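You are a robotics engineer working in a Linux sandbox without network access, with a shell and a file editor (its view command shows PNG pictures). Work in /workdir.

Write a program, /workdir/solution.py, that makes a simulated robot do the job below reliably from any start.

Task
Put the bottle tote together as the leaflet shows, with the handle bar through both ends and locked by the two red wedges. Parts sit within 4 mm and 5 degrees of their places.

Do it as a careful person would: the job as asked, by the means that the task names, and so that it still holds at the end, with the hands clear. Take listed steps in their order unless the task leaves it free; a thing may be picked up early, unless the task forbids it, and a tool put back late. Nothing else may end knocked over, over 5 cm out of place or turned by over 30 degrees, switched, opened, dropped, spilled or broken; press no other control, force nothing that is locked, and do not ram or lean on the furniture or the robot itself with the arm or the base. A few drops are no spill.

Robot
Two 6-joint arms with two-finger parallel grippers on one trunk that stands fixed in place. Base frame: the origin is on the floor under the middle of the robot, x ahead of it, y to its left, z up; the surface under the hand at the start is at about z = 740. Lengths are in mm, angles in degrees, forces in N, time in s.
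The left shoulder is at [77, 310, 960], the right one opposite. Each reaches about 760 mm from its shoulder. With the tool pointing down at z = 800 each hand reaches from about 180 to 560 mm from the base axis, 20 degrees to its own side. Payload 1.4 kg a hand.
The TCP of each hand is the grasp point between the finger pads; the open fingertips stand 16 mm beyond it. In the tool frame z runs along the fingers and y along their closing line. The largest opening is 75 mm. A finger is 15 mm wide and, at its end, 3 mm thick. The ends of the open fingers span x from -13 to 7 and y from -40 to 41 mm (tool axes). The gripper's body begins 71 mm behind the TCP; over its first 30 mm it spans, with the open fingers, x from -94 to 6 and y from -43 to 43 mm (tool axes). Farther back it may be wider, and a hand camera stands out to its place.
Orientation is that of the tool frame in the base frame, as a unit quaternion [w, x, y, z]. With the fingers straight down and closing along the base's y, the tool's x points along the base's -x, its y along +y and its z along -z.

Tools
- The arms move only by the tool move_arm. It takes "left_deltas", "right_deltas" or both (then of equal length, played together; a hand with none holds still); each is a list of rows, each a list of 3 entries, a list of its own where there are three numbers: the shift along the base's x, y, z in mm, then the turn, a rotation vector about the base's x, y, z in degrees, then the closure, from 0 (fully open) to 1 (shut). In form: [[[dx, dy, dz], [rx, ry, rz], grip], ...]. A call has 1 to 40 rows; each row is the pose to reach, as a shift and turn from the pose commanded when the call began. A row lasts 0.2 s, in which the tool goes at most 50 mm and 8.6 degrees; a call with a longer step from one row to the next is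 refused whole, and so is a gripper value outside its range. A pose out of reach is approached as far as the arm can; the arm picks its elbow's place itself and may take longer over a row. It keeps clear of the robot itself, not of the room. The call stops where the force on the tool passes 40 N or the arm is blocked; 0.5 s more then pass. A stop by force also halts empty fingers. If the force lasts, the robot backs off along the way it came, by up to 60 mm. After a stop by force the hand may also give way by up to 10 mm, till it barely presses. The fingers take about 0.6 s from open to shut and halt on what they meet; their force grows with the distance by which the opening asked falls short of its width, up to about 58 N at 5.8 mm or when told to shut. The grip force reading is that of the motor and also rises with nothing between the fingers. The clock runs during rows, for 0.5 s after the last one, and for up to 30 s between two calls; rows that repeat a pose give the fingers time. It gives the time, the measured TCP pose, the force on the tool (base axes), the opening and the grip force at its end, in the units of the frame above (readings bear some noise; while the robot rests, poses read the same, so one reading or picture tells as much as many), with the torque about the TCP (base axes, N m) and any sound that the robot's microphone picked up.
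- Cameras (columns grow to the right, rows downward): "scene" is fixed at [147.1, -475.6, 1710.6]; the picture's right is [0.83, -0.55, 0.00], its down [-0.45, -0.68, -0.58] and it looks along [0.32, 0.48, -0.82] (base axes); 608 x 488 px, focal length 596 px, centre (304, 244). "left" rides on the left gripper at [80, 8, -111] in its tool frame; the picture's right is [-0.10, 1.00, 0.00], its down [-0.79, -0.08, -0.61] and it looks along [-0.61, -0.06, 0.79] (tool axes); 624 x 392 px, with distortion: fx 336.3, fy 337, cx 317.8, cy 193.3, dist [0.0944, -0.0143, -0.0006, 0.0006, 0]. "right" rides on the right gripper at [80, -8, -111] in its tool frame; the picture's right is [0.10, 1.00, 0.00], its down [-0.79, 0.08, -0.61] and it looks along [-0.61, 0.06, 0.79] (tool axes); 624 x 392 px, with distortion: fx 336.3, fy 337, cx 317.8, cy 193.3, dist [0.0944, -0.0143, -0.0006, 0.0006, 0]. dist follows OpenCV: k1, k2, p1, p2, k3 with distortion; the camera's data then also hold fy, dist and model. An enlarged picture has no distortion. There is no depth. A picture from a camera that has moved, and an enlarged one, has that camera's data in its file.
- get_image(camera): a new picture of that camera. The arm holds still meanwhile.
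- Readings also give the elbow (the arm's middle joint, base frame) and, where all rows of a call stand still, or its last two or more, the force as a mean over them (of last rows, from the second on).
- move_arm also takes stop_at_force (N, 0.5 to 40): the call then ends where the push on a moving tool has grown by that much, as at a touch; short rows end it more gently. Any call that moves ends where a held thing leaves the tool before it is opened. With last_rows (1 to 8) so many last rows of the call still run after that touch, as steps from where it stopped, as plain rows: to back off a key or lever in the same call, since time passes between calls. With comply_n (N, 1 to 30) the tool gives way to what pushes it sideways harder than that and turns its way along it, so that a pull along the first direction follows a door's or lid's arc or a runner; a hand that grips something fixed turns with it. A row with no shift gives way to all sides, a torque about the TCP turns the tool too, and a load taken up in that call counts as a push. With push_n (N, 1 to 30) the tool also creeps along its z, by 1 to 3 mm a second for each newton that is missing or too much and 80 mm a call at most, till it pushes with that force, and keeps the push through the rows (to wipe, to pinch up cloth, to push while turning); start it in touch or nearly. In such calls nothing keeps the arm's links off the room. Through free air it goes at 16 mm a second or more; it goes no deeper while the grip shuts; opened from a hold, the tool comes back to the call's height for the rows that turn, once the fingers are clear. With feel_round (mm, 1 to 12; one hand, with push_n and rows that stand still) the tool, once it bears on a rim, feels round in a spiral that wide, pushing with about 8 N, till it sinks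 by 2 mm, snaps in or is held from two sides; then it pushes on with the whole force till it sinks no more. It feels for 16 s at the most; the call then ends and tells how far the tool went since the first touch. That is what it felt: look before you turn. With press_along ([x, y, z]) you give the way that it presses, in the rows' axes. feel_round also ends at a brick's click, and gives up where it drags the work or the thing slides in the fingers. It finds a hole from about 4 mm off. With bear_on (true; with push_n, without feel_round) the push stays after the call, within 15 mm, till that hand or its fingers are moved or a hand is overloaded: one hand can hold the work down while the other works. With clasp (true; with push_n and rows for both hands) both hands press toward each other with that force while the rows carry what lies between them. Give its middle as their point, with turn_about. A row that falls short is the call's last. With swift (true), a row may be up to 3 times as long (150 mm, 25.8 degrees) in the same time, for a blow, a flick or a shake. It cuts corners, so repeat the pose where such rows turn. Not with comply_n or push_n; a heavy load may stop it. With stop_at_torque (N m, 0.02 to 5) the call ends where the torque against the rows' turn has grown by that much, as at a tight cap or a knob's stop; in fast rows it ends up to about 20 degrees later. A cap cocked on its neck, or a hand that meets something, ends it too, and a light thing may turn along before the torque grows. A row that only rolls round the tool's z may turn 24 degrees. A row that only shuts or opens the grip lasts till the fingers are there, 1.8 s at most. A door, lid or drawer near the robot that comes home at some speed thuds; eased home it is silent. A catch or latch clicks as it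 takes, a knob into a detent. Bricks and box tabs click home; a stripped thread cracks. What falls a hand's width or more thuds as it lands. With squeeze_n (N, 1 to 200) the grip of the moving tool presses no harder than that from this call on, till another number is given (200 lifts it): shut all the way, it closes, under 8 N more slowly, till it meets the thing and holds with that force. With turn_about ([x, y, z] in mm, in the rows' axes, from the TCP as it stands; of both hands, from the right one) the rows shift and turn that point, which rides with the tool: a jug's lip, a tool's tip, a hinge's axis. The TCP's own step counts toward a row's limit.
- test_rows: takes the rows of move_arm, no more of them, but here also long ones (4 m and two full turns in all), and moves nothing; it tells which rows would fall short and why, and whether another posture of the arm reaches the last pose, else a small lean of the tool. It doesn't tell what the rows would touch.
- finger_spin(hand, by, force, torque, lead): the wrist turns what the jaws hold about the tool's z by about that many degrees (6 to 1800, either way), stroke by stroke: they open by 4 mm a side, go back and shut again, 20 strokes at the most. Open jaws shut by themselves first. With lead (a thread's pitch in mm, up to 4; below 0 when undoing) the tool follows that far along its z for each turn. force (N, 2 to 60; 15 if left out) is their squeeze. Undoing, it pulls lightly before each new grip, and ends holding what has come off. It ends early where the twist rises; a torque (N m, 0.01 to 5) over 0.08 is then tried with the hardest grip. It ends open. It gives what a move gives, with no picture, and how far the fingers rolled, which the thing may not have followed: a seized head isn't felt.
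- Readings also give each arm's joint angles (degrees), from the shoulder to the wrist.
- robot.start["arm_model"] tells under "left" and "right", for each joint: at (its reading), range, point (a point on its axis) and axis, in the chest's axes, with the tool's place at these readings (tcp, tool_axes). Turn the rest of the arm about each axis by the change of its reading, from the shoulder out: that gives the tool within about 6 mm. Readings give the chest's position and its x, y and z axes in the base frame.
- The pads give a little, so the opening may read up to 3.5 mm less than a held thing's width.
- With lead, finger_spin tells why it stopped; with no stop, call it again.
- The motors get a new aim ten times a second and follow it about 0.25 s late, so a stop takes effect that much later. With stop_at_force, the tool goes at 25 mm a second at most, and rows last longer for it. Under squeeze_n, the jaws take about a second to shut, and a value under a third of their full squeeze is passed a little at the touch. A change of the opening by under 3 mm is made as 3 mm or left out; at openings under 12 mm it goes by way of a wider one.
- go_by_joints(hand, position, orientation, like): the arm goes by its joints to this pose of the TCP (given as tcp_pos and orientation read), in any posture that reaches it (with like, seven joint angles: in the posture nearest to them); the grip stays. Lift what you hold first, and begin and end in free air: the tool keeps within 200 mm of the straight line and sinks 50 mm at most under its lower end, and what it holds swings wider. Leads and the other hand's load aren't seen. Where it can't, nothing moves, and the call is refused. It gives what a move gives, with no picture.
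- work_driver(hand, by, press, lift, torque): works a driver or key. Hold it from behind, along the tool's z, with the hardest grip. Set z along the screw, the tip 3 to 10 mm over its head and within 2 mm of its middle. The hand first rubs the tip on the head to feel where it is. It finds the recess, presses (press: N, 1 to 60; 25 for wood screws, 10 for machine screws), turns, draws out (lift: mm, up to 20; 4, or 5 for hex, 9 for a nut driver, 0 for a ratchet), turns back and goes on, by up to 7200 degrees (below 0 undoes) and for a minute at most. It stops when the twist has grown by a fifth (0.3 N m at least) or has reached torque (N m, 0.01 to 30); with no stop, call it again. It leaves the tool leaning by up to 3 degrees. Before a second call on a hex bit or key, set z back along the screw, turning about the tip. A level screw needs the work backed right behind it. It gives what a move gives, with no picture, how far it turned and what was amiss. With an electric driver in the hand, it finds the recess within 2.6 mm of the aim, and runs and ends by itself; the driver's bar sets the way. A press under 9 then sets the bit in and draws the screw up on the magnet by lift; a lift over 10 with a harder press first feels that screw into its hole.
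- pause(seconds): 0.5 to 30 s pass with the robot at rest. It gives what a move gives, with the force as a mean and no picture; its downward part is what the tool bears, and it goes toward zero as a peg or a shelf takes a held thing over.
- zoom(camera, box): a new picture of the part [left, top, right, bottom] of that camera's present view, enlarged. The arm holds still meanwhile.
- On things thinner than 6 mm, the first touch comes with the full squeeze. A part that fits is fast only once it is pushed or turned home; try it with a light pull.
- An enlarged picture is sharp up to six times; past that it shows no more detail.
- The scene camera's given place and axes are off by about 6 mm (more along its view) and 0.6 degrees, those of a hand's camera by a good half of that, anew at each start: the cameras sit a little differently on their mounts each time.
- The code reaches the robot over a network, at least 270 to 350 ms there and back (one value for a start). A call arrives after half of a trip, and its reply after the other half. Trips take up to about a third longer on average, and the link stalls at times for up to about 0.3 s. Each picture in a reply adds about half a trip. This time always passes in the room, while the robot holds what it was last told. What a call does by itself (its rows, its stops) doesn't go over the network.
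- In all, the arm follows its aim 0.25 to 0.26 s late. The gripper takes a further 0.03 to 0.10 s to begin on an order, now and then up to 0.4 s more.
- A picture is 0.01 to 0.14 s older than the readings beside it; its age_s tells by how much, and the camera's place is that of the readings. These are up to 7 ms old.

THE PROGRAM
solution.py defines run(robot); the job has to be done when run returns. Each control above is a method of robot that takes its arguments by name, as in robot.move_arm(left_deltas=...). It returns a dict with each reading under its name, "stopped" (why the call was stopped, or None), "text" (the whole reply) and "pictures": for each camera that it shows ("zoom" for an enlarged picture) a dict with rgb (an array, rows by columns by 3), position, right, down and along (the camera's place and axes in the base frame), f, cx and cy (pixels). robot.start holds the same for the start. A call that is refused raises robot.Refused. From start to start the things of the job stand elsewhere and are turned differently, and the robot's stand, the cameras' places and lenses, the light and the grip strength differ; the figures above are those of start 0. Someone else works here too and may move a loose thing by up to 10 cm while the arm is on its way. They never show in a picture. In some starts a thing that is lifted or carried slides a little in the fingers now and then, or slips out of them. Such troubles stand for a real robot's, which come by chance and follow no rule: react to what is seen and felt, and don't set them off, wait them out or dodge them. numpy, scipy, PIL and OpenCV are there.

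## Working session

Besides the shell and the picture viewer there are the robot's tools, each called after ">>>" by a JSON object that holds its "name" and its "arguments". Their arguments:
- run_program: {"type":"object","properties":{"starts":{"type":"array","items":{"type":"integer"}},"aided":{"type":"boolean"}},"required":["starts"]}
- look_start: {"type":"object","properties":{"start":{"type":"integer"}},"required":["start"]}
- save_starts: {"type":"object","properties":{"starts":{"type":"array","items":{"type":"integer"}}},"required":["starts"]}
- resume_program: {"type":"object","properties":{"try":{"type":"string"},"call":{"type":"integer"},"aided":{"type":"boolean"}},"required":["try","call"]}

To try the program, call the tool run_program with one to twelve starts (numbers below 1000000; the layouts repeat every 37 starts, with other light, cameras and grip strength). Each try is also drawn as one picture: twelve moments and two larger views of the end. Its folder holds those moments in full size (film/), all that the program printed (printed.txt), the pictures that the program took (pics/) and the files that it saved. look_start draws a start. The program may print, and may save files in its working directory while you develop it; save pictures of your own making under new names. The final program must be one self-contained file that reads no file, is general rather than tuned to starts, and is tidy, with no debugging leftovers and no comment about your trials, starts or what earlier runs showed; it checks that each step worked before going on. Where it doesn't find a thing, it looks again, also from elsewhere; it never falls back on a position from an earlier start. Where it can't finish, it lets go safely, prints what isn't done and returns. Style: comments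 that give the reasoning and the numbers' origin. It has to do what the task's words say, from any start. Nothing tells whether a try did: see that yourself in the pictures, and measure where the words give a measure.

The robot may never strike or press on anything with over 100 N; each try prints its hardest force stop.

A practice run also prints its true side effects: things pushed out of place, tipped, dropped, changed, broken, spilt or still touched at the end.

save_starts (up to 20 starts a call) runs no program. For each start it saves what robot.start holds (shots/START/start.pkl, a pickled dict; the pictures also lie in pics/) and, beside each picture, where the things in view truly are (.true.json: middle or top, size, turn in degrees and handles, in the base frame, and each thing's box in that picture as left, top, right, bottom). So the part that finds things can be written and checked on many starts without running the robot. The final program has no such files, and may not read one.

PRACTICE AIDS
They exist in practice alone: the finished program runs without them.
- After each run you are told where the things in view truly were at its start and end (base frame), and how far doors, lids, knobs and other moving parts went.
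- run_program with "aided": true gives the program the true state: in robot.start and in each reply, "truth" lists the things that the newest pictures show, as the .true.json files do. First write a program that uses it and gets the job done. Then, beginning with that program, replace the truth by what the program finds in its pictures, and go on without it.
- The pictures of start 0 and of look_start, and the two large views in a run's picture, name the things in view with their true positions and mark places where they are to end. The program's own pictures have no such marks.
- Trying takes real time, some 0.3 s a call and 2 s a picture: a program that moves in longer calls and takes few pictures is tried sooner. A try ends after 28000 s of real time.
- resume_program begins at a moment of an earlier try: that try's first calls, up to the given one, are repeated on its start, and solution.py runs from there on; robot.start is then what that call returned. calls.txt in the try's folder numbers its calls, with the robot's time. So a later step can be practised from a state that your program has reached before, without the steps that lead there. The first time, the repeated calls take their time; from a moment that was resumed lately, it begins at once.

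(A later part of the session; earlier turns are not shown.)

```bash
cd /workdir && cat src/30_kin.py src/40_arm.py src/45_jobs.py
```

```text
# ---------------------------------------------------------------------------
# The arm: a turning base, three parallel pitch joints, a wrist yaw and a roll.
# Link lengths and ranges are those of robot.start["arm_model"]; the angles are
# counted so that one set of formulas serves both arms.
# ---------------------------------------------------------------------------

UPPER_ARM, FOREARM, WRIST_LINK = np.array([0, 0, 264.0]), np.array([245.0, 0, 60]), np.array([74.0, 0, 0])
TOOL_ON_WRIST = pose((166.3, 0, -44), (0, 90, 0))
# The elbow's limit is set 14 degrees short of the straight arm, which leaves 4 mm of reach for corrections.
LIMITS = np.array([(-148, 148), (-88, 118), (-62, 85), (-88, 88), (-88, 88), (-118, 118)], float)
JOINT_AXES = np.array([Z, Y, Y, Y, Z, X])
LINKS = np.array([(0, 0, 0), (20, 0, 0), UPPER_ARM, FOREARM, WRIST_LINK, (0, 0, 0)])


def chain(base, angles):
    """Poses of the six joints and of the tool."""
    turns = Rotation.from_rotvec(JOINT_AXES * np.reshape(angles, (6, 1)), degrees=True).as_matrix()
    poses = [pose(base)]
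    for link, turn in zip(LINKS, turns):
        poses.append(poses[-1] @ pose(link, turn))
    return poses[1:] + [poses[-1] @ TOOL_ON_WRIST]


def angles_for(base, T):
    """Elbow-up joint angles for tool poses (any leading shape); NaN where the arm is too short."""
    wrist = T @ inv(TOOL_ON_WRIST)
    x, y, z = np.moveaxis(wrist[..., :3, 3] - base, -1, 0)
    swing = np.arctan2(y, x)
    c, s = np.cos(swing)[..., None], np.sin(swing)[..., None]
    out, side = c * wrist[..., 0, :3] + s * wrist[..., 1, :3], c * wrist[..., 1, :3] - s * wrist[..., 0, :3]
    pitch = np.arctan2(-wrist[..., 2, 0], out[..., 0])
    pitch = np.where(pitch < -np.pi / 2, pitch + 2 * np.pi, pitch)
    r, h = np.hypot(x, y) - LINKS[1, 0] - WRIST_LINK[0] * np.cos(pitch), z + WRIST_LINK[0] * np.sin(pitch)
    a, b = UPPER_ARM[2], np.linalg.norm(FOREARM)
    with np.errstate(invalid="ignore"):
        bend = np.arccos((r * r + h * h - a * a - b * b) / (2 * a * b))
    shoulder = np.arctan2(r, h) - np.arctan2(b * np.sin(bend), a + b * np.cos(bend))
    elbow = bend - np.arctan2(FOREARM[0], FOREARM[2])
    return np.degrees(np.stack([swing, shoulder, elbow, pitch - shoulder - elbow,
                                np.arcsin(np.clip(side[..., 0], -1, 1)), np.arctan2(-side[..., 2], side[..., 1])], -1))


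def leeway(angles):
    """Degrees to the nearest joint limit; very negative out of reach."""
    return np.nan_to_num(np.minimum(angles - LIMITS[:, 0], LIMITS[:, 1] - angles), nan=-99).min(-1)


def finger(side):
    """A finger with its inner face at y = 0, from its sections (z, back edge, thickness)."""
    sections = [box((back, 6.5), (0, side * thick), (z,))
                for z, back, thick in ((16, -4.5, 3), (-12, -28, 6.5), (-46, -63, 19), (-53, -94, 22), (-62, -94, 22))]
    return Solid([np.vstack(pair) for pair in zip(sections, sections[1:])], "robot", outlined=False)


# The robot's shape, measured in enlarged pictures: the fingers closely, the rest a little too large.
FINGERS = [finger(1), finger(-1)]
PALM = Solid([box((-95, 8), (-43, 43), (-86, -62)), box((-95, -15), (-29, 29), (-112, -86)),
              box((-73, -15), (-29, 29), (-192, -112)), box((-15, 72), (-12, 12), (-128, -114)),
              box((70, 105), (-22, 22), (-137, -101))], "robot", outlined=False)
LIMBS = [Solid([piece], "robot", outlined=False) for piece in (
    box((-35, 35), (-42, 42), (130, 300)),
    np.vstack([box((-38, 38), (-45, 45), (-35, 92)), box((210, 278), (-40, 40), (28, 92))]),
    np.vstack([box((-32, 32), (-40, 40), (-32, 32)), box((42, 106), (-32, 32), (-32, 82))]))]
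TRUNK = Solid([box((-90, 155), (-445, 445), (600, 900)), box((-95, -20), (-35, 35), (900, 1380)),
               box((-95, 90), (-70, 70), (1380, 1700))]
              + both(box((15, 115), (255, 345), (900, 1000)), flip=(1, -1, 1)), "robot", outlined=False)
SHOULDERS = {"left": np.array([60, 300, 960.0]), "right": np.array([60, -300, 960.0])}
WIDE_OPEN = 75.0


def hand_at(T, opening):
    return [(solid, shifted(T, side * T[:3, 1] * opening / 2)) for solid, side in zip(FINGERS, (1, -1))] + [(PALM, T)]


class Trouble(Exception):
    """A step didn't go as planned; the caller takes stock and tries again."""


class Arm(Frame):
    """One arm.  As a frame it is the true pose of the tool in the world.

    The readings are up to 6 degrees off.  Most of that is explained by constant errors, which a Kalman
    filter learns from the pictures of the hand's camera; the rest holds only near the last picture."""

    OFFSETS, SHOULDER, MOUNT, REST = slice(0, 6), slice(6, 9), slice(9, 15), slice(15, 21)
    SPREAD = np.r_[0.8, 0.6, 1, 3, 1.5, 3, 12, 6, 6, [3.5] * 3, [0.4] * 3, [1.6] * 3, [0.4] * 3]
    LEVERS = np.array([8, 8, 6, 4, 3.5, 3])  # about how many mm the hand and its load move per degree of a joint
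    # Measured between aims and readings: a joint gives by so many degrees per N m of a load, and its friction
    # leaves it so many degrees behind.
    GIVE = np.array([0.8, 0.8, 0.9, 5.5, 5.5, 5.5])
    FRICTION = np.array([0.12, 0.34, 0.36, 0.36, 0.25, 0.25])

    def __init__(self, robot, side, stand):
        super().__init__(pivot=(0, 0, -100))
        self.robot, self.side, self.stand = robot, side, stand
        self.errors, self.cover = np.zeros(21), np.diag(self.SPREAD ** 2)
        self.load, self.reading = None, None
        self.drag = np.zeros(6)  # from -1 to 1: the way that each joint last moved
        self.lag = np.zeros(6)   # by how much the joints fall short beyond what give and friction explain
        self._read(robot.start)
        self.aim, self.wanted, self.asked = self.reading, self.angles, self.opening
        picture = robot.start["pictures"][side]
        self.mount = inv(self.reading) @ placement(picture)
        self.camera = Camera(side, self.mount, self, picture)
        self.bodies = [Body(side, solid, parent=self) for solid in FINGERS + [PALM] + LIMBS]
        self.refresh()
        self.sighted = False  # whether its camera has been placed by a picture since the last long move

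    def _read(self, reply):
        w, x, y, z = reply[self.side + "_orientation"]
        self.reading = pose(reply[self.side + "_tcp_pos"], Rotation.from_quat([x, y, z, w]).as_matrix())
        self.opening = reply[self.side + "_opening"]
        # The joint readings are given to a tenth of a degree only; the pose gives the angles more finely.
        self.angles = angles_for(SHOULDERS[self.side], self.reading)
        if np.isnan(self.angles).any():
            swing, shoulder, _, elbow, pitch, yaw, roll = reply[self.side + "_joint angles"]
            self.angles = np.array([-swing, shoulder, elbow - 90, pitch, yaw - 90, -roll])

    @property
    def empty(self):
        """Whether the fingers have got to where they were told; any part holds them off by 4.5 mm or more."""
        return abs(self.opening - self.asked) < 3

    def refresh(self):
        self.T = self.links(self.angles)[-1]
        self.camera.local = moved(self.mount, self.errors[self.MOUNT])
        for body, (_, T) in zip(self.bodies, self.shape(self.angles, self.opening)):
            body.T = T

    def links(self, angles, errors=None):
        """True poses of the joints and the tool for angles as read."""
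        errors = self.errors if errors is None else errors
        poses = [self.stand @ T for T in chain(SHOULDERS[self.side] + errors[self.SHOULDER], angles + errors[self.OFFSETS])]
        return poses[:-1] + [poses[-1] @ pose(*errors[self.REST].reshape(2, 3))]

    def angles_for(self, T):
        """The angles that would be read with the tool truly at T."""
        T = inv(self.stand) @ T @ inv(pose(*self.errors[self.REST].reshape(2, 3)))
        return angles_for(SHOULDERS[self.side] + self.errors[self.SHOULDER], T) - self.errors[self.OFFSETS]

    def shape(self, angles, opening):
        poses = self.links(angles)
        return hand_at(poses[-1], opening) + list(zip(LIMBS, poses[1:4]))

    def _view_slopes(self):
        """How the camera moves, as a step of this frame, per unit of each error."""
        now, *nudged = [self.links(self.angles, errors)[-1] @ moved(self.mount, errors[self.MOUNT])
                        for errors in self.errors + 0.01 * np.eye(22, 21, -1)]
        return np.array([step_between(now, T, self.centre) for T in nudged]).T / 0.01

    def doubt(self):
        """The covariance of the camera's pose as the filter expects it, as a step of this frame."""
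        slopes = self._view_slopes()
        return slopes @ self.cover @ slopes.T

    def learn(self, cover):
        """Take in that a fit has put the camera where it is now, with this covariance."""
        seen, load = self.camera.T, self.load and self.load.T
        self.refresh()
        slopes = self._view_slopes()
        prior = slopes @ self.cover @ slopes.T
        gain = self.cover @ slopes.T @ inv(prior)
        self.cover = self.cover - gain @ (prior - cover) @ gain.T
        for _ in range(3):
            self.errors = self.errors + gain @ step_between(self.camera.T, seen, self.centre)
            self.refresh()
        if self.load:
            self.load.T = load
        self._forget(6)
        self.sighted = True

    def distrust(self, factor):
        """The pictures put the hand much farther off than the filter expects."""
        self.cover[self.REST, self.REST] += np.diag(factor * self.SPREAD[self.REST]) ** 2

    def _forget(self, travel):
        """What the model misses is alike over about 200 mm of travel."""
        keep = np.ones(21)
        keep[self.REST] = np.exp(-travel / 200)
        self.cover = self.cover * np.outer(keep, keep) + np.diag((1 - keep ** 2) * self.SPREAD ** 2)
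        return keep

    def move(self, angles=(), opening=None, rest=0):
        """Run through the joint angles, one to a row, with the lag allowed for; then stay for rest rows."""
        self.asked = self.asked if opening is None else opening
        if np.isnan(angles).any():
            raise Trouble(f"the {self.side} arm can't reach there")
        aims = [self.aim]
        for last, row in zip([self.angles, *angles], angles):
            self.drag += (np.sign(row - last) - self.drag) * (1 - np.exp(-np.abs(row - last) / 0.25))
            self.wanted = row
            aim = chain(SHOULDERS[self.side], row + self.sag(row) + self.FRICTION * self.drag + self.lag)[-1]
            step = step_between(aims[-1], aim)
            # A row may go 50 mm and 8.6 degrees.
            aims += between(aims[-1], aim, 1 + int(max(np.linalg.norm(step[:3]) / 45, np.linalg.norm(step[3:]) / 8)))
        aims = aims[1:] + [aims[-1]] * rest
        for batch in np.array_split(aims, 1 + (len(aims) - 1) // 40):
            steps = [step_between(self.aim, aim).round(3).tolist() for aim in batch]
            rows = [[step[:3], step[3:], float(np.clip(1 - self.asked / WIDE_OPEN, 0, 1))] for step in steps]
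            try:
                reply = self.robot.move_arm(**{self.side + "_deltas": rows})
            except self.robot.Refused as refusal:
                raise Trouble(f"a move of the {self.side} arm was refused: {refusal}") from refusal
            before, self.aim = self.angles, batch[-1]
            self._read(reply)
            travel = np.linalg.norm((self.angles - before) * self.LEVERS)
            self.errors = self.errors * self._forget(travel)
            self.sighted &= travel < 1
            self.refresh()
            if reply["stopped"] or "out of reach" in reply["text"]:
                # The command now stands about where the arm does.
                self.aim, self.lag = self.reading, np.zeros(6)
            if self.load and self.empty:
                self.load.lost = True
                self.let_go()
                raise Trouble("the part slipped out of the fingers")
            if reply["stopped"] or "out of reach" in reply["text"]:
                raise Trouble(f"the {self.side} arm was stopped: {reply['stopped'] or 'out of reach'}")

    def slide(self, poses, pace=6, rest=1):
        """Take the tool on straight lines through true poses, at pace mm a row."""
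        path = [self.T]
        for T in poses:
            step = step_between(path[-1], T)
            path += between(path[-1], T, 1 + int(np.linalg.norm(step * (1, 1, 1, 2, 2, 2)) / pace))
        self.move(self.angles_for(np.array(path[1:])), rest=rest)

    def sag(self, angles):
        """How far the joints give under the load."""
        if not self.load:
            return 0
        poses = chain(np.zeros(3), angles)
        middle = apply(poses[-1] @ self.load.local, self.load.solid.filling.mean(0))
        levers = [np.cross(middle - T[:3, 3], Z) @ T[:3, :3] @ axis for T, axis in zip(poses, JOINT_AXES)]
        return self.GIVE * levers * self.load.solid.weight / 1000

    def allow_for_lag(self, share=0.25):
        """After a move through free air: the next one will fall short in much the same way."""
        self.lag = np.clip(self.lag + share * (self.wanted - self.angles), -0.8, 0.8)

    @contextmanager
    def imagined_at(self, angles):
        real, self.angles = self.angles, angles
        self.refresh()
        yield
        self.angles = real
        self.refresh()

    def hold(self, part):
        self.load = part
        part.ride_on(self)

    def let_go(self):
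        if self.load.parent is self:
            self.load.ride_on(None)
        self.load = None


# ---------------------------------------------------------------------------
# The leaflet: where each part goes and by which way it gets there.
# ---------------------------------------------------------------------------

def misplacement(part, T):
    """How far each of the part's corners is from where it would be at T."""
    return apply(part.T, part.solid.corners) - apply(T, part.solid.corners)


class Way:
    """A part's last stretch to its seat, by the distance that is left.

    gates: distances at which a joint begins.  swerve: (distance, step) pairs that take the part aside on the
    way.  stop: the distance at which it is let go."""

    def __init__(self, seat, start, gates, heading=-Z, swerve=((0, np.zeros(6)),), pivot=(0, 0, 0), stop=0, cost=0):
        self.seat, self.start, self.gates, self.heading = seat, start, gates, heading
        self.swerve, self.pivot, self.stop, self.cost = swerve, apply(seat, pivot), stop, cost
        self.bottoms = heading[2] < 0  # only the bar, which goes in sideways, meets no stop

    def at(self, left):
        knots, steps = zip(*self.swerve)
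        step = np.array([np.interp(left, knots, column) for column in np.transpose(steps)])
        return shifted(moved(self.seat, step, self.pivot), -self.heading * left)

    def holds(self, part):
        """Whether the part is in its joints on this way, or just before them."""
        return any(np.abs(misplacement(part, self.at(left))).max() < 25 + part.solid.size[2] / 12
                   for left in np.arange(0, self.gates[0] - 5, 10))

    def stations(self, start, end, spacing):
        """Distances from start to end, both included, that miss no bend of the way."""
        even = np.linspace(start, end, 2 + int(abs(start - end) / spacing))
        knots = [knot for knot, _ in self.swerve if min(start, end) < knot < max(start, end)]
        return sorted([*even, *knots], reverse=bool(start > end))


class Job:
    """One part of the leaflet.  joints: (the mate's solid, a point of the joint, the axes in which it binds)."""

    def __init__(self, name, solid, seat, ways, joints):
        self.name, self.solid, self.joints = name, solid, joints
        # Every part is the same when turned half round about its upright.
        self.seats = [seat, seat @ pose(turn=180 * Z)]
        self.ways = [way for seat in self.seats for way in ways(seat)]
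        self.part, self.failed = None, []  # the part that is in place; the grasps with which a step has failed

    def holds(self, part):
        return any(way.holds(part) for way in self.ways)


def tilt(lean, yaw=0):
    """The step that leans a part towards the robot and turns it about the upright."""
    return np.r_[0, 0, 0, turn_of(pose(turn=-lean * Y) @ pose(turn=yaw * Z))]


def end_job(side):
    # The tenon is 8 mm deep.
    return Job("end", END, pose((0, 94 * side, 10)), lambda seat: [Way(seat, 32, [8])],
               [(FLOOR, (x, 94 * side, 18), (X, Y)) for x in (-55, 55)])


def long_divider_job():
    # Between the ends it has 1 mm to spare, so it comes in askew and is squared just above its groove.  The hand
    # stands upright between the ends; where the arm is too short for that, the divider leans towards the robot
    # by as much as the play allows at the depth where it is let go.
    def way(seat, lean, yaw, **terms):
        askew = tilt(1.5 * lean + 4, yaw)
        return Way(seat, 84, [8], **terms, swerve=[(8, tilt(lean)), (14, tilt(lean + 1)), (22, askew), (34, askew),
                                                   (84, askew - np.r_[100 * X, 0, 0, 0])])

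    def ways(seat):
        return [way(seat, lean, yaw, stop=stop, cost=cost) for yaw in (-40, 40)
                for lean, stop, cost in ((0, 0, 0), (3, 0, 0.5), (6, 1, 2.5), (9, 3, 6), (12, 4, 11))]

    return Job("long divider", LONG, pose((0, 0, 10), ALONG_Y), ways,
               [joint for y in (-88, 88) for joint in ((FLOOR, (0, y, 18), (X,)), (END, (0, y, 50), (Y,)))])


def short_divider_job():
    # Its notch meets the long divider's top edge first, and the long divider's notch 34 mm further down.
    return Job("short divider", SHORT, pose((0, 0, 18)), lambda seat: [Way(seat, 88, [68, 34])],
               [(LONG, (0, 0, 75), (X, Y))])


def rail_job(side):
    # Its notches meet the ends 40 mm above the seat, the ends' notches 20 mm above it.  Where the arm is too
    # short to hold it upright it may lean as much as the 1.5 mm of play allow at the depth where it is let go.
    def ways(seat):
        return [Way(seat, 60, [40, 20], swerve=[(0, tilt(lean))], pivot=(0, 0, 30), stop=stop, cost=cost)
                for lean, stop, cost in ((0, 0, 0), (2.5, 0, 1), (5, 9, 3), (8, 12, 6))]

    return Job("rail", RAIL, pose((68 * side, 0, 58), ALONG_Y), ways,
               [(END, (68 * side, y, 92), (X, Y)) for y in (-94, 94)])


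def bar_job():
    # Its nose meets the first window 228 mm before the seat and the second 40 mm before it.  It is carried
    # 0.7 mm above the sills: higher up it would lift the ends.
    return Job("handle bar", BAR, pose((0, 0, 160), ALONG_Y),
               lambda seat: [Way(seat, 245, [226, 38], side * Y, [(0, tilt(lean) + np.r_[0.7 * Z, 0, 0, 0])],
                                 pivot=(0, 0, 11), cost=lean) for side in (1, -1) for lean in (0, 2)],
               [(END, (0, y, 171), (X, Y)) for y in (-94, 94)])


def wedge_job(side):
    # It keeps 4 mm off the end till its tongue is below the end's top.
    return Job("wedge", WEDGE, pose((0, 106.75 * side, 152)),
               lambda seat: [Way(seat, 62, [30], swerve=[(36, np.zeros(6)), (42, np.r_[4 * side * Y, 0, 0, 0])])],
               [(BAR, (0, 106.75 * side, 182), (X, Y))])


def leaflet():
    """The steps in the leaflet's order; of a pair, the one that is harder to get at comes first."""
    return [end_job(-1), end_job(1), long_divider_job(), short_divider_job(), rail_job(1), rail_job(-1),
            bar_job(), wedge_job(-1), wedge_job(1)]
```

```bash
cd /workdir && cat src/50_plan.py
```

```text
# ---------------------------------------------------------------------------
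# Planning.  Costs are rough marks for risk: a few for a cramped, stretched or
# lopsided grasp, five for passing the part to the other hand.
# ---------------------------------------------------------------------------

BACK = 60           # mm along the fingers at which the open hand stands ready, if its reach allows
HANDOVER_COST = 5


def backed(T, by=BACK):
    return T @ pose(-by * Z)


class Grasps:
    """Tool poses in a part's frame at which the pads lie flat on it, with their widths and costs."""

    # Points in the tool's x-z plane: the pad, the finger behind it, and what has to stay off the part.
    PAD = [(x, z) for z, back in ((14, -3), (10, -5), (5, -8), (0, -11), (-5, -15)) for x in (back, 5)]
    SHANK = [(-25, -14), (-10, -14), (6, -14)]
    HAND = [(7, -25), (-15, -25), (-38, -25), (-55, -38), (-75, -48), (-98, -50), (40, -106), (68, -93), (108, -93)]

    def __init__(self, poses, widths, costs, inside=False):
        self.poses, self.widths, self.costs, self.inside = poses, widths, costs, inside

    @classmethod
    def of(cls, solid):
        return cls(*(np.concatenate(column) for column in zip(*(cls._across(solid, axis) for axis in range(3)))))

    @classmethod
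    def _across(cls, solid, axis):
        u, v = (axis + 1) % 3, (axis + 2) % 3
        U, V, N = np.eye(3)[[u, v, axis]]
        low, size = solid.corners.min(0), solid.size
        # Maps of where the two fingers would meet the part, by rays from so far away that they are parallel.
        cells = np.mgrid[-0.5:size[u] + 1, -0.5:size[v] + 1]
        flat = (cells[0] + low[u])[..., None] * U + (cells[1] + low[v])[..., None] * V
        faces = []
        for side in (1, -1):
            origin = solid.centre + side * 1e7 * N
            faces.append((1 - solid.hit(origin, flat.reshape(-1, 3) - origin)[0]).reshape(cells[0].shape) * side * origin[axis])
        # Sites for the fingertips, closer together towards the part's edges, where room is short.
        even = [np.linspace(-1, 1, 2 * int(size[k] / np.clip(size[k] / 14, 2, 8) / 2) + 1) for k in (u, v)]
        sites = box(*(1.3 * t - 0.3 * t ** 3 for t in even), (0,))[:, :2] * (size[[u, v]] / 2 - 1.5) + size[[u, v]] / 2
        found = []
        for angle in np.radians(np.arange(0, 360, 10)):
            for flip in (1, -1):
                z = np.cos(angle) * U + np.sin(angle) * V
                R = np.c_[np.cross(flip * N, z), flip * N, z]
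                tcp = sites - 9 * z[[u, v]]
                points = tcp[:, None] + np.array(cls.PAD + cls.SHANK + cls.HAND) @ R[[u, v]][:, [0, 2]].T
                cell = np.clip(np.floor(points).astype(int) + 1, 0, np.subtract(cells[0].shape, 1))
                heights = np.array([face[cell[..., 0], cell[..., 1]] for face in faces])
                pads, rest = len(cls.PAD), len(cls.PAD + cls.SHANK)
                outer = heights[..., :rest].max(2)
                touch = (heights[..., :pads] > outer[..., None] - 0.5).all(0).mean(1)
                good = (touch >= 0.4) & (outer.sum(0) < 70) & np.isinf(heights[0, :, rest:]).all(1)
                poses = np.tile(pose(turn=R), (good.sum(), 1, 1))
                poses[:, (u, v), 3] = tcp[good] + low[[u, v]]
                poses[:, axis, 3] = (outer[0, good] - outer[1, good]) / 2
                found.append((poses, outer.sum(0)[good], 5 * (1 - touch[good]) ** 2))
        return [np.concatenate(column) for column in zip(*found)]

    @classmethod
    def in_notches(cls, solid):
        """For a plate that lies flat and is too wide or hemmed in: the shut fingertips are spread in a notch."""
        found = []
        for (x, low, high, width), side, flip, lean in product(NOTCHES[solid], (1, -1), (1, -1), np.radians(range(-30, 31, 10))):
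            z = side * np.cos(lean) * Y + np.sin(lean) * Z
            # The lower corner of the 11 mm wide tips stays 1.8 mm short of the plate's far face.
            depth = solid.size[1] / 2 - 1.8 - 5.5 * abs(np.sin(lean))
            for along in np.linspace(low + 6, high - 6, 7):
                T = pose((x, side * depth, along), np.c_[np.cross(flip * X, z), flip * X, z]) @ pose((-1, 0, -16))
                found.append((T, width - 7.8, 2 * abs(lean)))  # 7.8 mm: both fingers at the notch's rim
        return cls(*map(np.array, zip(*found)), inside=True)

    @classmethod
    def held_by(cls, arm):
        return cls(inv(arm.load.local)[None], np.array([arm.opening + 1]), np.zeros(1), arm.asked > arm.opening)

    def grip(self, arm, index, cost):
        return Grip(arm, self.poses[index], self.widths[index], self.inside, cost)

    def shunning(self, failed):
        """The same grasps, dearer the more often one like them has failed."""
        return Grasps(self.poses, self.widths, self.costs + 6 * sum(self.near(T, 20, 25) for T in failed), self.inside)

    def near(self, other, mm, degrees):
        return ((np.linalg.norm(self.poses[:, :3, 3] - other[:3, 3], axis=1) < mm)
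                & ((self.poses[:, :3, :3] * other[:3, :3]).sum((1, 2)) > 1 + 2 * np.cos(np.radians(degrees))))


def posture_cost(arm, T, least=3):
    """Marks for coming close to a joint's limit; endless with less than so many degrees to spare."""
    spare = leeway(arm.angles_for(T))
    return np.where(spare >= least, 7 / np.maximum(spare, 3), np.inf)


def lopsidedness(solid, T, grasps):
    """Marks for how far the part's weight hangs to the side of the pads."""
    lever = (solid.filling.mean(0) - grasps[..., :3, 3]) @ np.swapaxes(T[..., :3, :3], -1, -2)
    return np.linalg.norm(lever[..., :2], axis=-1) / 45 + np.linalg.norm(lever, axis=-1) / 150


class Action:
    """Taking a part up or, run backwards, putting it in.  The hand is open at path[0] and shut along the rest."""

    def __init__(self, part, path, obstacles, rooms, cost, way=None):
        self.part, self.path, self.rooms, self.cost, self.way = part, path, rooms, cost, way
        self.with_part, self.without_part = obstacles

    def guess(self, arm, grasps, least):
        """For all grasps at once: the cost of the posture, and that of being cramped as far as a rough test tells."""
        ajar = -grasps.widths.min() if grasps.inside else min(self.rooms)
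        stages = [(self.path[0], 0, ajar), (self.path[-1], 0, 0), (self.path[0], BACK / 2, ajar)]
        stages += [(T, 0, 0) for T in self.path[1:-1]]
        posture, room = np.zeros(len(grasps.costs)), np.full(len(grasps.costs), 10.0)
        for sparseness in (12, 2):
            for T, by, wider in stages:
                still = np.flatnonzero(np.isfinite(posture) & (room > 0))
                hands = backed(T @ grasps.poses[still], by)
                if sparseness == 12:
                    posture[still] = np.maximum(posture[still], posture_cost(arm, hands, least))
                    still, hands = still[np.isfinite(posture[still])], hands[np.isfinite(posture[still])]
                aside = hands[:, None, :3, 1] * (grasps.widths[still, None, None] + wider) / 2
                for solid, side in ((PALM, 0), (FINGERS[0], 1), (FINGERS[1], -1)):
                    points = np.vstack([solid.corners, solid.skin[::sparseness]]) @ hands[:, :3, :3].transpose(0, 2, 1)
                    gaps = self.without_part.rough_gaps(points + hands[:, None, :3, 3] + side * aside)
                    room[still] = np.minimum(room[still], gaps.min(1) + 1.5)
        cramp = np.where(room > 0, 8 / np.maximum(room, 1), np.inf)
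        return self.cost + lopsidedness(self.part.solid, self.path[0], grasps.poses) + posture, cramp

    def test(self, grip, least):
        """The cost of being cramped, with the opening and the distance to stand back that are the least so."""
        arm, grasp, width = grip.arm, grip.grasp, grip.width

        def gap(obstacles, T, opening):
            angles = arm.angles_for(T)
            return obstacles.gap(arm.shape(angles, opening), 18) if leeway(angles) > 0 else -9

        best = (-9, 0, 0, 0)
        for opening in {grip.ajar(room) for room in self.rooms}:
            room = 10
            for back in BACK * np.arange(6) / 4:
                here = gap(self.with_part, backed(self.path[0] @ grasp, back), opening)
                room = min(room, here)
                if room < max(least, best[0]):
                    break
                # The hand gets to where it stands back, and leaves it, by a free route, which needs more room.
                if back >= BACK / 2:
                    best = max(best, (min(room, here - 7), -abs(back - BACK), opening, back))
        room = best[0]
        for T in self.path[1:]:
            room = min(room, gap(self.without_part, T @ grasp, width)) if room >= least else room
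        return (8 / max(room, 1) if room >= least else np.inf), *best[2:]


class Options:
    """The grasps with which an arm can do one of some actions.  The slow tests are made only when asked for."""

    def __init__(self, arm, grasps, actions, degrees=3, mm=1):
        """degrees and mm: the least to spare at the joints' limits and around the hand."""
        self.arm, self.grasps, self.actions, self.mm = arm, grasps, actions, mm
        self.bases, self.cramps = np.stack([action.guess(arm, grasps, degrees) for action in actions], 1)
        self.bases += grasps.costs / 2  # a grasp counts twice: for taking and for putting
        self.guess, self.known = (self.bases + self.cramps).min(0), {}

    def grip(self, index):
        """The cheapest grip with a grasp; its cost is endless if none will do."""
        if index not in self.known:
            best = self.grasps.grip(self.arm, index, np.inf)
            for k in np.argsort(self.bases[:, index] + self.cramps[:, index]):
                if self.bases[k, index] + self.cramps[k, index] < best.cost:
                    cramp, *clearances = self.actions[k].test(best, self.mm)
                    if self.bases[k, index] + cramp < best.cost:
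                        best.cost, best.action = self.bases[k, index] + cramp, self.actions[k]
                        best.opening, best.back = clearances
            self.known[index] = best
        return self.known[index]

    def shortlist(self, count):
        """Cheap grips that differ from one another."""
        cost, grips = self.guess.copy(), []
        for _ in range(700):
            index = cost.argmin()
            if np.isinf(cost[index]) or len(grips) == count:
                break
            grip = self.grip(index)
            if grip.cost < cost[index] + 0.5:
                grips.append(grip)
                cost[self.grasps.near(grip.grasp, self.actions[0].part.solid.radius / 4, 35)] = np.inf
            else:
                # Its close neighbours will hardly do better.
                alike = self.grasps.near(grip.grasp, 3, 5)
                cost[alike] = np.maximum(cost[alike], grip.cost)
        return grips


class Grip:
    """An arm with a grasp, and what it does with it, if anything besides passing the part on."""

    def __init__(self, arm, grasp, width, inside, cost=0):
        self.arm, self.grasp, self.width, self.inside, self.cost = arm, grasp, width, inside, cost
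        self.action, self.opening, self.back = None, self.ajar(16), BACK

    def ajar(self, room):
        """The opening with which the fingers come and go."""
        return 0 if self.inside else min(self.width + room, WIDE_OPEN)

    def in_the_air(self):
        return Grip(self.arm, self.grasp, self.width, self.inside)


def one_hand_plan(taking, putting, limit):
    """The cheapest grasp that serves for both, as its cost and its first grip."""
    guess, best = taking.guess + putting.guess, (limit, None)
    for _ in range(900):
        index = guess.argmin()
        if guess[index] >= best[0]:
            break
        cost = putting.grip(index).cost
        if np.isfinite(cost):
            cost += taking.grip(index).cost
        guess[taking.grasps.near(taking.grasps.poses[index], 1 if np.isfinite(cost) else 4, 5)] = np.inf
        if cost < best[0]:
            best = (cost, taking.grip(index))
    return best


MEETING_TURNS = Rotation.random(500, random_state=1).as_matrix()


def meeting(solid, giver, taker, obstacles):
    """The cost and the part's pose for passing it on in front of the robot."""
    def apart(shape):
        """The least gap between the two while one holds the part and the other comes or goes."""
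        return min(Obstacles(shape(a, 0)).gap(sum((shape(b, by) for by in (0, BACK / 2, BACK)), []), 25)
                   for a, b in (grips, grips[::-1]))

    grips = giver.in_the_air(), taker.in_the_air()
    room = apart(lambda grip, by: hand_at(backed(grip.grasp, by), grip.opening))
    if room < 8:
        return np.inf, None
    # Clear of the trunk's platform, and no higher than the hands can point down.
    places = box((280, 330, 380), (-120, -40, 40, 120), (920, 980, 1040))
    poses = np.tile(np.eye(4), (len(places), len(MEETING_TURNS), 1, 1))
    poses[..., :3, :3], poses[..., :3, 3] = MEETING_TURNS, places[:, None]
    poses = giver.arm.stand @ poses.reshape(-1, 4, 4) @ pose(-solid.centre)
    cost = np.full(len(poses), 50 / room - 2)
    for grip, by in ((giver, 0), (taker, 0), (giver, BACK), (taker, BACK)):
        cost += (posture_cost(grip.arm, backed(poses @ grip.grasp, by), 6) + lopsidedness(solid, poses, grip.grasp) / 2) / 2
        poses, cost = poses[np.isfinite(cost)], cost[np.isfinite(cost)]
    for index in np.argsort(cost)[:80]:
        def shape(grip, by):
            return grip.arm.shape(grip.arm.angles_for(backed(poses[index] @ grip.grasp, by)), grip.opening)

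        whole = sum((shape(grip, by) for grip in grips for by in (0, BACK)), [(solid, poses[index])])
        if obstacles.gap(whole, 30) >= 30 and apart(shape) >= room - 1:
            return cost[index], poses[index]
    return np.inf, None


def relay_plan(solid, firsts, lasts, spares, obstacles, limit):
    """The cheapest chain of grips with one or two handovers: its cost, first two grips and their meeting."""
    chains = [(a, b) for a in firsts for b in lasts if a.arm is not b.arm]
    chains += [(a, b, c) for a in firsts for c in lasts for b in spares if a.arm is c.arm is not b.arm]
    meetings, best = {}, (limit, None)
    for least, _, grips in sorted((sum(grip.cost for grip in grips) + HANDOVER_COST * (len(grips) - 1), k, grips)
                                  for k, grips in enumerate(chains)):
        if least + 1 >= best[0] or len(meetings) > 1200:
            break
        for pair in zip(grips, grips[1:]):
            if pair not in meetings:
                meetings[pair] = meeting(solid, *pair, obstacles)
            least += meetings[pair][0]
            if least >= best[0]:
                break
        else:
            best = (least, (*grips[:2], meetings[grips[:2]][1]))
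    return best


class Route:
    """A way through the air for an arm and its load: a roadmap in joint space whose edges are tested on demand."""

    MARGIN = 18  # mm; less only near the ends, where the hand may be in a tight spot

    def __init__(self, arm, goal, opening, obstacles, margin=MARGIN):
        self.arm, self.opening, self.obstacles, self.margin = arm, opening, obstacles, margin
        self.ends = np.array([arm.angles, goal])
        self.end_gaps = np.array([self.gap(angles) for angles in self.ends])

    def gap(self, angles):
        shape = self.arm.shape(angles, self.opening)
        gap = 60
        if self.arm.load:
            load = (self.arm.load.solid, shape[2][1] @ self.arm.load.local)
            upper_arm, T = shape[3]
            gap = min(gap, upper_arm.distance(apply(inv(T) @ load[1], load[0].skin)).min())
            shape.append(load)
        return self.obstacles.gap(shape, gap)

    def length(self, a, b):
        return np.linalg.norm((a - b) * Arm.LEVERS, axis=-1)

    def spare(self, angles):
        wanted = self.end_gaps - 1.5 + 0.12 * np.maximum(self.length(self.ends, angles) - 60, 0)
        return self.gap(angles) - min(self.margin, wanted.min())

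    def clear(self, a, b):
        length, done = self.length(a, b), 0
        if length > 60 and self.spare((a + b) / 2) < 0:
            return False
        while done < length:
            spare = self.spare(a + (b - a) * done / length)
            if spare < 0:
                return False
            done += 0.8 * spare + 7
        return True

    def costs(self, nodes):
        """For each two nodes, the length of the way between them.  A load is best carried low and well within the
        arms' reach, and a wedge not over the tote, out of which no finger could fetch it: other ways count for more."""
        lengths = self.length(nodes[:, None], nodes)
        if self.arm.load:
            spots = np.array([apply(self.arm.links(node)[-1] @ self.arm.load.local, self.arm.load.pivot) for node in nodes])
            # Between nodes the load swings round the shoulder: as complex numbers, the logarithms change evenly.
            shoulder, trunk = self.arm.links(nodes[0])[0][:2, 3] @ (1, 1j), self.arm.stand[:2, 3] @ (1, 1j)
            logs, shares = np.log(spots[:, :2] @ (1, 1j) - shoulder), np.linspace(0.03, 0.97, 16)[:, None, None]
            flat = shoulder + np.exp(shares * logs + (1 - shares) * logs[:, None])
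            over_tote = np.clip(125 - np.maximum(-flat.real, abs(flat.imag) + 10), 0, 40) / 40 * (self.arm.load.solid is WEDGE)
            astray = np.clip(abs((flat - trunk).real - 440) - 150, 0, 60) / 60
            lengths *= 1 + (spots[:, 2] + spots[:, 2:]) / 500 + (8 * over_tote + 5 * astray).mean(0)
        return lengths + 25  # 25: what a corner is worth

    def waypoints(self, count):
        """Ways out of the two ends, mostly upwards or backwards; and places between them, higher up or nearer by."""
        def middles():
            return self.ends[0] + RANDOM.random((count, 1)) * (self.ends[1] - self.ends[0])

        exits = np.array([self.arm.links(angles)[-1] for angles in self.ends])[RANDOM.integers(2, size=count)]
        out = unit(RANDOM.random((count, 1)) * Z - RANDOM.random((count, 1)) ** 2 * exits[:, :3, 2]
                   + RANDOM.normal(size=(count, 3)) * RANDOM.random((count, 1)) ** 2)
        exits[:, :3, 3] += out * RANDOM.uniform(20, 220, (count, 1))
        nearer = np.array([shifted(self.arm.links(angles)[-1], RANDOM.uniform((-280, 0, -30), (0, 0, 90))) for angles in middles()])
        higher = middles() + RANDOM.normal(size=(count, 6)) * (12, 14, 12, 20, 15, 20) - (0, 14, 0, 0, 0, 0)
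        nodes = np.vstack([self.arm.angles_for(exits), self.arm.angles_for(nearer), higher])
        return np.clip(np.nan_to_num(nodes, nan=-62), LIMITS[:, 0] + 2, LIMITS[:, 1] - 2)

    def corners(self):
        if not self.arm.load and self.clear(*self.ends):
            return self.ends
        for count in (50, 120):
            nodes = np.vstack([self.ends] + [node for node in self.waypoints(count) if self.spare(node) > 0])
            costs, tested = self.costs(nodes), set()
            for _ in range(12 * count):
                total, previous = dijkstra(costs, indices=0, return_predecessors=True)
                if np.isinf(total[1]):
                    break
                path = [1]
                while path[-1]:
                    path.append(previous[path[-1]])
                for edge in map(frozenset, zip(path, path[1:])):
                    i, j = edge
                    if edge not in tested and not self.clear(nodes[i], nodes[j]):
                        costs[i, j] = costs[j, i] = np.inf
                        break
                    tested.add(edge)
                else:
                    return self.eased(nodes[path[::-1]])
        return []

    def eased(self, corners):
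        """Move the corners about, wherever that makes the way clearly cheaper."""
        for k in list(range(1, len(corners) - 1)) * (80 if self.arm.load else 10):
            before, old, after = corners[k - 1:k + 2]
            new = old + RANDOM.random() ** 2 * (before + RANDOM.random() * (after - before) - old)
            new += RANDOM.normal(size=6) * RANDOM.uniform(10, 70) / Arm.LEVERS
            was, would_be = self.costs(np.array([before, after, old, new]))[:2, 2:].sum(0)
            if would_be < was - 25 and leeway(new) > 2 and self.spare(new) > 0 and self.clear(before, new) and self.clear(after, new):
                corners[k] = new
        return corners

    def rows(self):
        """Slow near obstacles and corners, since the soft joints stray from a fast path."""
        rows, corners = [], self.corners()
        for a, b in zip(corners, corners[1:]):
            length, done = self.length(a, b) + 1e-6, 0
            while done < length:
                room = self.gap(a + (b - a) * done / length)
                done = min(length, done + np.clip(min(0.9 * room, 12 + 0.6 * min(done, length - done)), 7, 42))
                rows.append(a + (b - a) * done / length)
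        return rows


def _sight_turns():
    """Tool orientations, by direction of sight and spin about it, that show a thing above the fingertips."""
    directions = Rotation.from_euler("ZY", [(round_, 90 + down) for round_ in range(0, 360, 20)
                                            for down in (12, 25, 40, 55, 72)], degrees=True).as_matrix()
    # The fingertips begin 30 degrees off the tool's z, and the picture 8 degrees off it.
    spins = Rotation.from_euler("ZY", [(spin, 22) for spin in range(0, 360, 30)], degrees=True).as_matrix()
    return directions[:, None] @ spins, directions[:, :, 2]


SIGHT_TURNS, SIGHT_LINES = _sight_turns()


def vantages(arm, focus, distances, steepest=0):
    """Joint angles from which the hand's camera looks at the focus, one for each direction and distance."""
    found = []
    for distance in distances:
        poses = np.tile(np.eye(4), (*SIGHT_TURNS.shape[:2], 1, 1))
        poses[..., :3, :3] = SIGHT_TURNS
        poses[..., :3, 3] = focus - distance * SIGHT_LINES[:, None] - SIGHT_TURNS @ arm.mount[:3, 3]
        angles = arm.angles_for(poses[-SIGHT_LINES[:, 2] >= steepest])
        spare = np.minimum(leeway(angles), 12) + RANDOM.random(angles.shape[:2])
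        found += [row[k] for row, k, best in zip(angles, spare.argmax(1), spare.max(1)) if best > 5]
    return [found[k] for k in RANDOM.permutation(len(found))]
```

```bash
cd /workdir && cat src/60_eyes.py
```

```text
# ---------------------------------------------------------------------------
# What the robot knows of its bench, and how it keeps that true.
# ---------------------------------------------------------------------------

BOARD_HEIGHT = 755                                    # the table's 740 mm and the board's 15
PARKED = np.array([62, 0, 0, 80, 0, 0.0])             # of the left arm: swung out beside the table
IN_FINGERS = doubt((2.5, 1, 2.5), (1, 2.5, 1))        # in tool axes: the pads fix a part in three ways only
IN_JOINT = doubt((0.5, 0.5, 0.2), (0.7, 0.5, 0.4))    # a seated part may shift and rock within its play
IN_FRAME = doubt((0.3, 0.3, 0.02), (0.02, 0.02, 0.15))  # the floor has 1 mm of room in its frame
LYING = doubt((3, 3, 1), (2, 2, 2))


def ball(centre, radius):
    return centre + radius * np.vstack([np.eye(3), -np.eye(3)])


class Bench:
    def __init__(self, robot):
        self.robot = robot
        self.floor = Body("floor", FLOOR)
        self.fixtures = [self.floor] + [Body("fixture", solid) for solid in (BOARD, HOLDERS, TABLE, PROPS)]
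        self.parts = [Body(name, solid, T) for name, (solid, T) in STORED.items()]
        self.jobs = leaflet()
        self.trunk = Body("trunk", TRUNK)
        self.arms = [Arm(robot, side, self.trunk.T) for side in SHOULDERS]
        self.robot_bodies = [self.trunk] + self.arms[0].bodies + self.arms[1].bodies
        picture = robot.start["pictures"]["scene"]
        self.scene = Camera("scene", placement(picture), self.trunk, picture)

    @property
    def bodies(self):
        return self.fixtures + [part for part in self.parts if not part.lost]

    @property
    def seated(self):
        return [job.part for job in self.jobs if job.part and not job.part.lost]

    def to_seat(self, part, job):
        """The step that would put the part exactly in its place."""
        return min((step_between(part.T, self.floor.T @ seat, part.centre) for seat in job.seats), key=np.linalg.norm)

    def other(self, arm):
        return self.arms[arm is self.arms[0]]

    def obstacles(self, without=None, arm=None):
        """All that stands on the bench; for an arm that is to move, also the other arm and its load."""
        bodies = [self.trunk] + [body for body in self.bodies if body is not without and body.parent is None]
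        if arm:
            other = self.other(arm)
            bodies += other.bodies + [other.load] * (other.load not in (None, without))
        return Obstacles([(body.solid, body.T) for body in bodies])

    # -- moving about ---------------------------------------------------------

    def travel(self, arm, angles, opening=None, margin=Route.MARGIN):
        if leeway(angles) <= 0:
            raise Trouble(f"the {arm.side} arm can't reach there")
        widest = arm.opening if arm.load or opening is None else max(opening, arm.opening)
        obstacles = self.obstacles(arm=arm)
        for share in (1, 0.7, 0.45):
            rows = Route(arm, angles, widest, obstacles, share * margin).rows()
            if rows:
                arm.lag = np.zeros(6)
                return arm.move(rows, opening, rest=2)
        raise Trouble(f"there is no free way for the {arm.side} arm")

    def parked(self, arm):
        return PARKED * (1 if arm.side == "left" else -1, 1, 1, 1, 1, 1)

    def park(self, arm):
        if not arm.load and np.abs(arm.angles - self.parked(arm)).max() > 5:
            self.travel(arm, self.parked(arm), margin=35)

    # -- looking --------------------------------------------------------------

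    def picture(self, camera, around=None):
        """A list of one new view, enlarged to the given points; none if they can't be seen."""
        if around is None:
            picture = self.robot.get_image(camera=camera.name)["pictures"][camera.name]
        else:
            window = camera.window(around)
            if window is None:
                return []
            picture = self.robot.zoom(camera=camera.name, box=window)["pictures"]["zoom"]
        return [View(camera, picture, self.robot_bodies)]

    def place_camera(self, arm, view, steady):
        """Put the hand where its view matches the steady bodies; the covariance of that, or None if it doesn't."""
        start, best = arm.local, (0, arm.local, None, 0)
        for wider in (0, 1.5, 3.5):
            arm.local = start
            fit = Fit([view], self.bodies, {arm: arm.doubt() + doubt(1.6 * wider, 0.4 * wider)}, steady)
            count, share = fit.support()
            # A wide search finds chance matches too, so it has to do much better.
            if count >= max(1.15 * best[0], 40 if wider else 20) and share >= (0.55 if wider else 0.35):
                best = (count, arm.local, fit.cover, wider)
            if share > 0.7 or fit.sought() < 50:
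                break
        _, arm.local, cover, wider = best
        arm.distrust(wider)
        return cover

    def follow(self, part, views, fit):
        """Look farther for a seated part whose edges the fit misses; whether it was found to lean or to have moved."""
        count, share = fit.support([part])
        if share > 0.6 or fit.sought([part]) < 20:
            return False
        before = part.T
        spread = doubt_about(part.T, doubt((1.5, 1.5, 0.8), (5, 0.7, 1)), part.centre)
        found, share = Fit(views, fit.bodies, {part: spread}, [part]).support()
        if found > 1.25 * count + 5 and share > 0.6:
            return True
        part.T = before
        return False

    def look(self, arms, around=None, part=None, spread=None, thorough=False):
        """Take pictures and bring the hands, the tote and a sought part (with its covariance) up to date."""
        for job in self.jobs:
            if job.part in self.seated:
                # Gravity settles a part on its seat; without this pull the errors of many looks would add up.
                pull = self.to_seat(job.part, job) * (0.2, 0.2, 0.6, 0.2, 0.2, 0.2)
                job.part.T = moved(job.part.T, pull, job.part.centre)
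        bodies = self.bodies
        steady = [body for body in bodies if body is not part and body.parent is None]
        expected = {arm: arm.local for arm in arms}
        views, free, placed, sure = [], {}, {}, []
        for arm in arms:
            own = self.picture(arm.camera, around) if around is not None else []
            if not own or not arm.sighted and own[0].f > 1.3 * arm.camera.whole.f:
                own = self.picture(arm.camera) + own
            cover = self.place_camera(arm, own[0], steady)
            free[arm] = arm.doubt()
            placed[arm] = free[arm] if cover is None else 4 * cover
            sure += [arm] * (cover is not None)
            views += own
        if around is not None:
            eye = self.scene.T[:3, 3]
            if (cast(eye, around - eye, self.robot_bodies)[0] > 1).mean() > 0.4:
                views += self.picture(self.scene, around)
                free[self.scene] = doubt(0.3, 0.02)
        if self.seated:
            free.update({self.floor: IN_FRAME, **{other: IN_JOINT for other in self.seated}})
        if part:
            seek(part, spread, views, bodies, placed, thorough)
            free[part] = spread
        wanted = steady + [part]
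        fit = Fit(views, bodies, free, wanted, search=False, expected=expected)
        if sure and any([self.follow(other, views, fit) for other in self.seated if other is not part]):
            fit = Fit(views, bodies, free, wanted, search=False, expected=expected)
        fit.learn_tints()
        for arm in arms:
            if arm in sure or part and self.shown(part, fit):
                arm.learn(fit.doubt_of(arm))
            else:
                arm.refresh()
        if sure:
            for other in self.parts:
                # It should be in plain view and isn't there: it has been knocked or moved.
                other.lost |= other in steady and fit.sought([other]) >= 30 and fit.support([other])[1] < 0.25
        return fit

    def shown(self, part, fit):
        """Whether the fit's pictures bear out that the part is where it is believed to be, and it has room there."""
        count, share = fit.support([part])
        inside = apply(part.T, part.solid.filling[:200])
        overlap = sum((body.solid.distance(apply(inv(body.T), inside)) < -1).mean() for body in fit.bodies if body is not part)
        return count >= 6 and share >= 0.6 and overlap < 0.2

    def find_board(self):
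        """Place the robot and the scene camera relative to the board."""
        given = self.scene.local
        for attempt in range(3):
            self.trunk.T, self.scene.local = np.eye(4), given
            view, = self.picture(self.scene)
            for stand in likely_stands(view, self.bodies, BOARD_HEIGHT):
                self.scene.local, self.trunk.pivot = given, inv(stand)[:3, 3]
                self.stand_at(stand)
                fit = Fit([view], self.bodies, {self.trunk: doubt((12, 12, 2), (0.01, 0.01, 2)), self.scene: doubt(7, 0.6)})
                count, share = fit.support()
                if count >= 60 and share >= 0.4:
                    self.stand_at(self.trunk.T)
                    fit.learn_tints()
                    return
            # The arms may hide the board: raise them and swing them out, further each time.
            for arm in self.arms:
                out = self.parked(arm) * (1 + attempt / 3, 1, 1, 1, 1, 1) - 15 * np.eye(6)[1]
                raised = np.r_[arm.angles[0], out[1:]]
                arm.move(np.vstack([np.linspace(arm.angles, raised, 12)[1:], np.linspace(raised, out, 20)]))
        raise Trouble("the board with the tote's parts isn't to be seen")

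    def stand_at(self, T):
        self.trunk.T = T
        for arm in self.arms:
            arm.stand = T
            arm.refresh()

    def overview(self, arm, focus):
        """A picture from well above the focus, from where the arm's errors are least known; a list of one or none."""
        obstacles, choices = self.obstacles(arm=arm), []
        for angles in vantages(arm, focus, (300, 380), steepest=0.6)[:40]:
            with arm.imagined_at(angles):
                news = np.linalg.slogdet(arm.doubt())[1]
                high = arm.T[2, 3] > 130  # above whatever may lie about
            if high and obstacles.gap(arm.shape(angles, WIDE_OPEN), 50) >= 50:
                choices.append((np.linalg.norm((angles - arm.angles) * Arm.LEVERS) / 400 - news, len(choices), angles))
        if not choices:
            return []
        self.travel(arm, min(choices)[2], WIDE_OPEN, margin=45)
        fit = self.look([arm])
        return [fit.views[0].frozen()] if arm.sighted else []

    def survey(self):
        """Get to know both arms' errors from a few pictures each, and see where every part is."""
        self.find_board()
        views = []
        for arm, side in zip(self.arms, (1, -1)):
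            for focus in ((0, 200), (30, 300), (0, 60), (0, 280), (40, 160)):
                views += self.overview(arm, np.array([focus[0], side * focus[1], 20]))
            self.park(arm)
        overhead = [view for y in (-280, 0, 280) for view in self.picture(self.scene, ball(np.array([30, y, 30]), 170))]
        Fit(overhead, self.bodies, {self.scene: doubt(3, 0.2)}).learn_tints()
        views += [view.frozen() for view in overhead]
        Fit(views, self.bodies, {self.floor: doubt((1, 1, 0.1), (0.05, 0.05, 0.4))}, [self.floor])
        # A part that no view can show is taken to be in its holder; it is looked at before it is touched.
        fits = [Fit(views, self.bodies, {part: LYING}, [part]) for part in self.parts]
        for part, fit in zip(self.parts, fits):
            part.lost = fit.sought() >= 16 and not (self.shown(part, fit) and fit.weakest(part)[1] > 0.5)
        for part in self.parts:
            if part.lost:
                self.find(part, views)

    def spot(self, part, views):
        """Look for a lost part in the views: where it last was, else where its colour shows."""
        def guesses():
            yield [last]
            yield likely_poses(part.solid, views, self.bodies)

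        def along(T, mm, roll):
            return doubt_about(pose(turn=T[:3, :3]), doubt((2 * mm, mm, mm), (roll, mm / 2, mm / 2)), np.zeros(3))

        bodies, last = self.bodies + [part], part.T
        for poses in guesses():
            rough = []
            for part.T in poses:
                for mm, roll in ((7, 12), (5, 5), (2, 2))[part.T is last:]:
                    fit = Fit(views, bodies, {part: along(part.T, mm, roll)}, [part])
                rough.append((2 * fit.support()[0] - fit.sought(), len(rough), part.T))
            fits = []
            for _, _, part.T in sorted(rough, reverse=True)[:3]:
                fit = seek(part, along(part.T, 2, 2), views, bodies, thorough=True)
                count, share = fit.support()
                # At a part's true pose some 90 % of its edges are found.
                if share > 0.72 and count >= 10 + part.solid.radius / 6 and self.shown(part, fit):
                    fits.append(fit)
            if fits:
                part.T, part.lost = max(fits, key=lambda fit: fit.score).pose, False
                return True
        part.T = last
        return False

    def find(self, part, views=()):
        """Find a lost part: in the given views, then around where it last was, then all over the table."""
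        views, last = list(views), np.r_[part.centre[:2], 0]
        for focus in [None] * bool(views) + [last, last] + [np.array([x, y, 0]) for x in (0, -160, 130) for y in (0, -300, 300)]:
            if focus is not None:
                for arm in sorted(self.arms, key=lambda arm: np.linalg.norm(arm.links(arm.angles)[0][:3, 3] - focus)):
                    if not arm.load:
                        self.park(self.other(arm))
                        views += self.overview(arm, focus)
                views += [view.frozen() for view in self.picture(self.scene, ball(focus, 220))]
            if views and self.spot(part, views[-14:]):
                return
        raise Trouble(f"the {part.name} is nowhere to be seen")

    def post_watcher(self, worker, sweep, angles, focus, mates, elsewhere):
        """Put the free hand where its camera adds the most to what the others see of the worker's load and its mates.

        sweep: the joint angles through which the worker will go; angles: those at which it matters."""
        watcher, part = self.other(worker), worker.load
        sweep = Obstacles([placed for row in sweep for placed in worker.shape(row, WIDE_OPEN / 2)
                           + [(part.solid, worker.links(row)[-1] @ part.local)]])
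        frames = [watcher.camera, worker.camera, part, *mates]
        weights = np.r_[np.zeros(12), np.tile(np.diag(doubt(1, 1.3)), 1 + len(mates))]  # a degree is 1.3 mm at a joint

        def news(camera):
            """About every 25 mm of a clear edge is a measurement to 0.2 mm, or to half a pixel of the enlargement."""
            view = copy.copy(camera.whole)
            view.screens = self.robot_bodies
            marks = Marks(view, self.bodies, self.bodies)
            slopes = marks.slopes(frames) / marks.scale[:, None]
            worth = (np.linalg.norm(marks.span, axis=1) / marks.scale / 25 * np.where(marks.alike, 0.25, 1)
                     * (np.linalg.norm(marks.point - focus, axis=1) < 170) / (0.2 ** 2 + (0.22 / marks.scale) ** 2))
            return slopes.T * worth @ slopes

        obstacles, choices = self.obstacles(), []
        with worker.imagined_at(angles):
            known = inv(block_diag(doubt(2, 0.4), doubt(2, 0.4), doubt(2, 2), *[IN_JOINT] * len(mates))) + news(worker.camera)
            for row in vantages(watcher, focus, (230, 300, 400)):
                shape = watcher.shape(row, WIDE_OPEN)
                if elsewhere and np.linalg.norm(shape[2][1][:3, 3] - watcher.T[:3, 3]) < 110:
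                    continue
                if len(choices) < 70 and sweep.gap(shape, 35) >= 35 and obstacles.gap(shape, 30) >= 30:
                    with watcher.imagined_at(row):
                        left = np.diag(inv(known + news(watcher.camera) + news(self.scene))) @ weights
                    choices.append((left, len(choices), row))
        for _, _, row in sorted(choices)[:3]:
            try:
                self.travel(watcher, row, WIDE_OPEN, margin=28)
                return [watcher]
            except Trouble:
                continue
        self.park(watcher)
        return []
```

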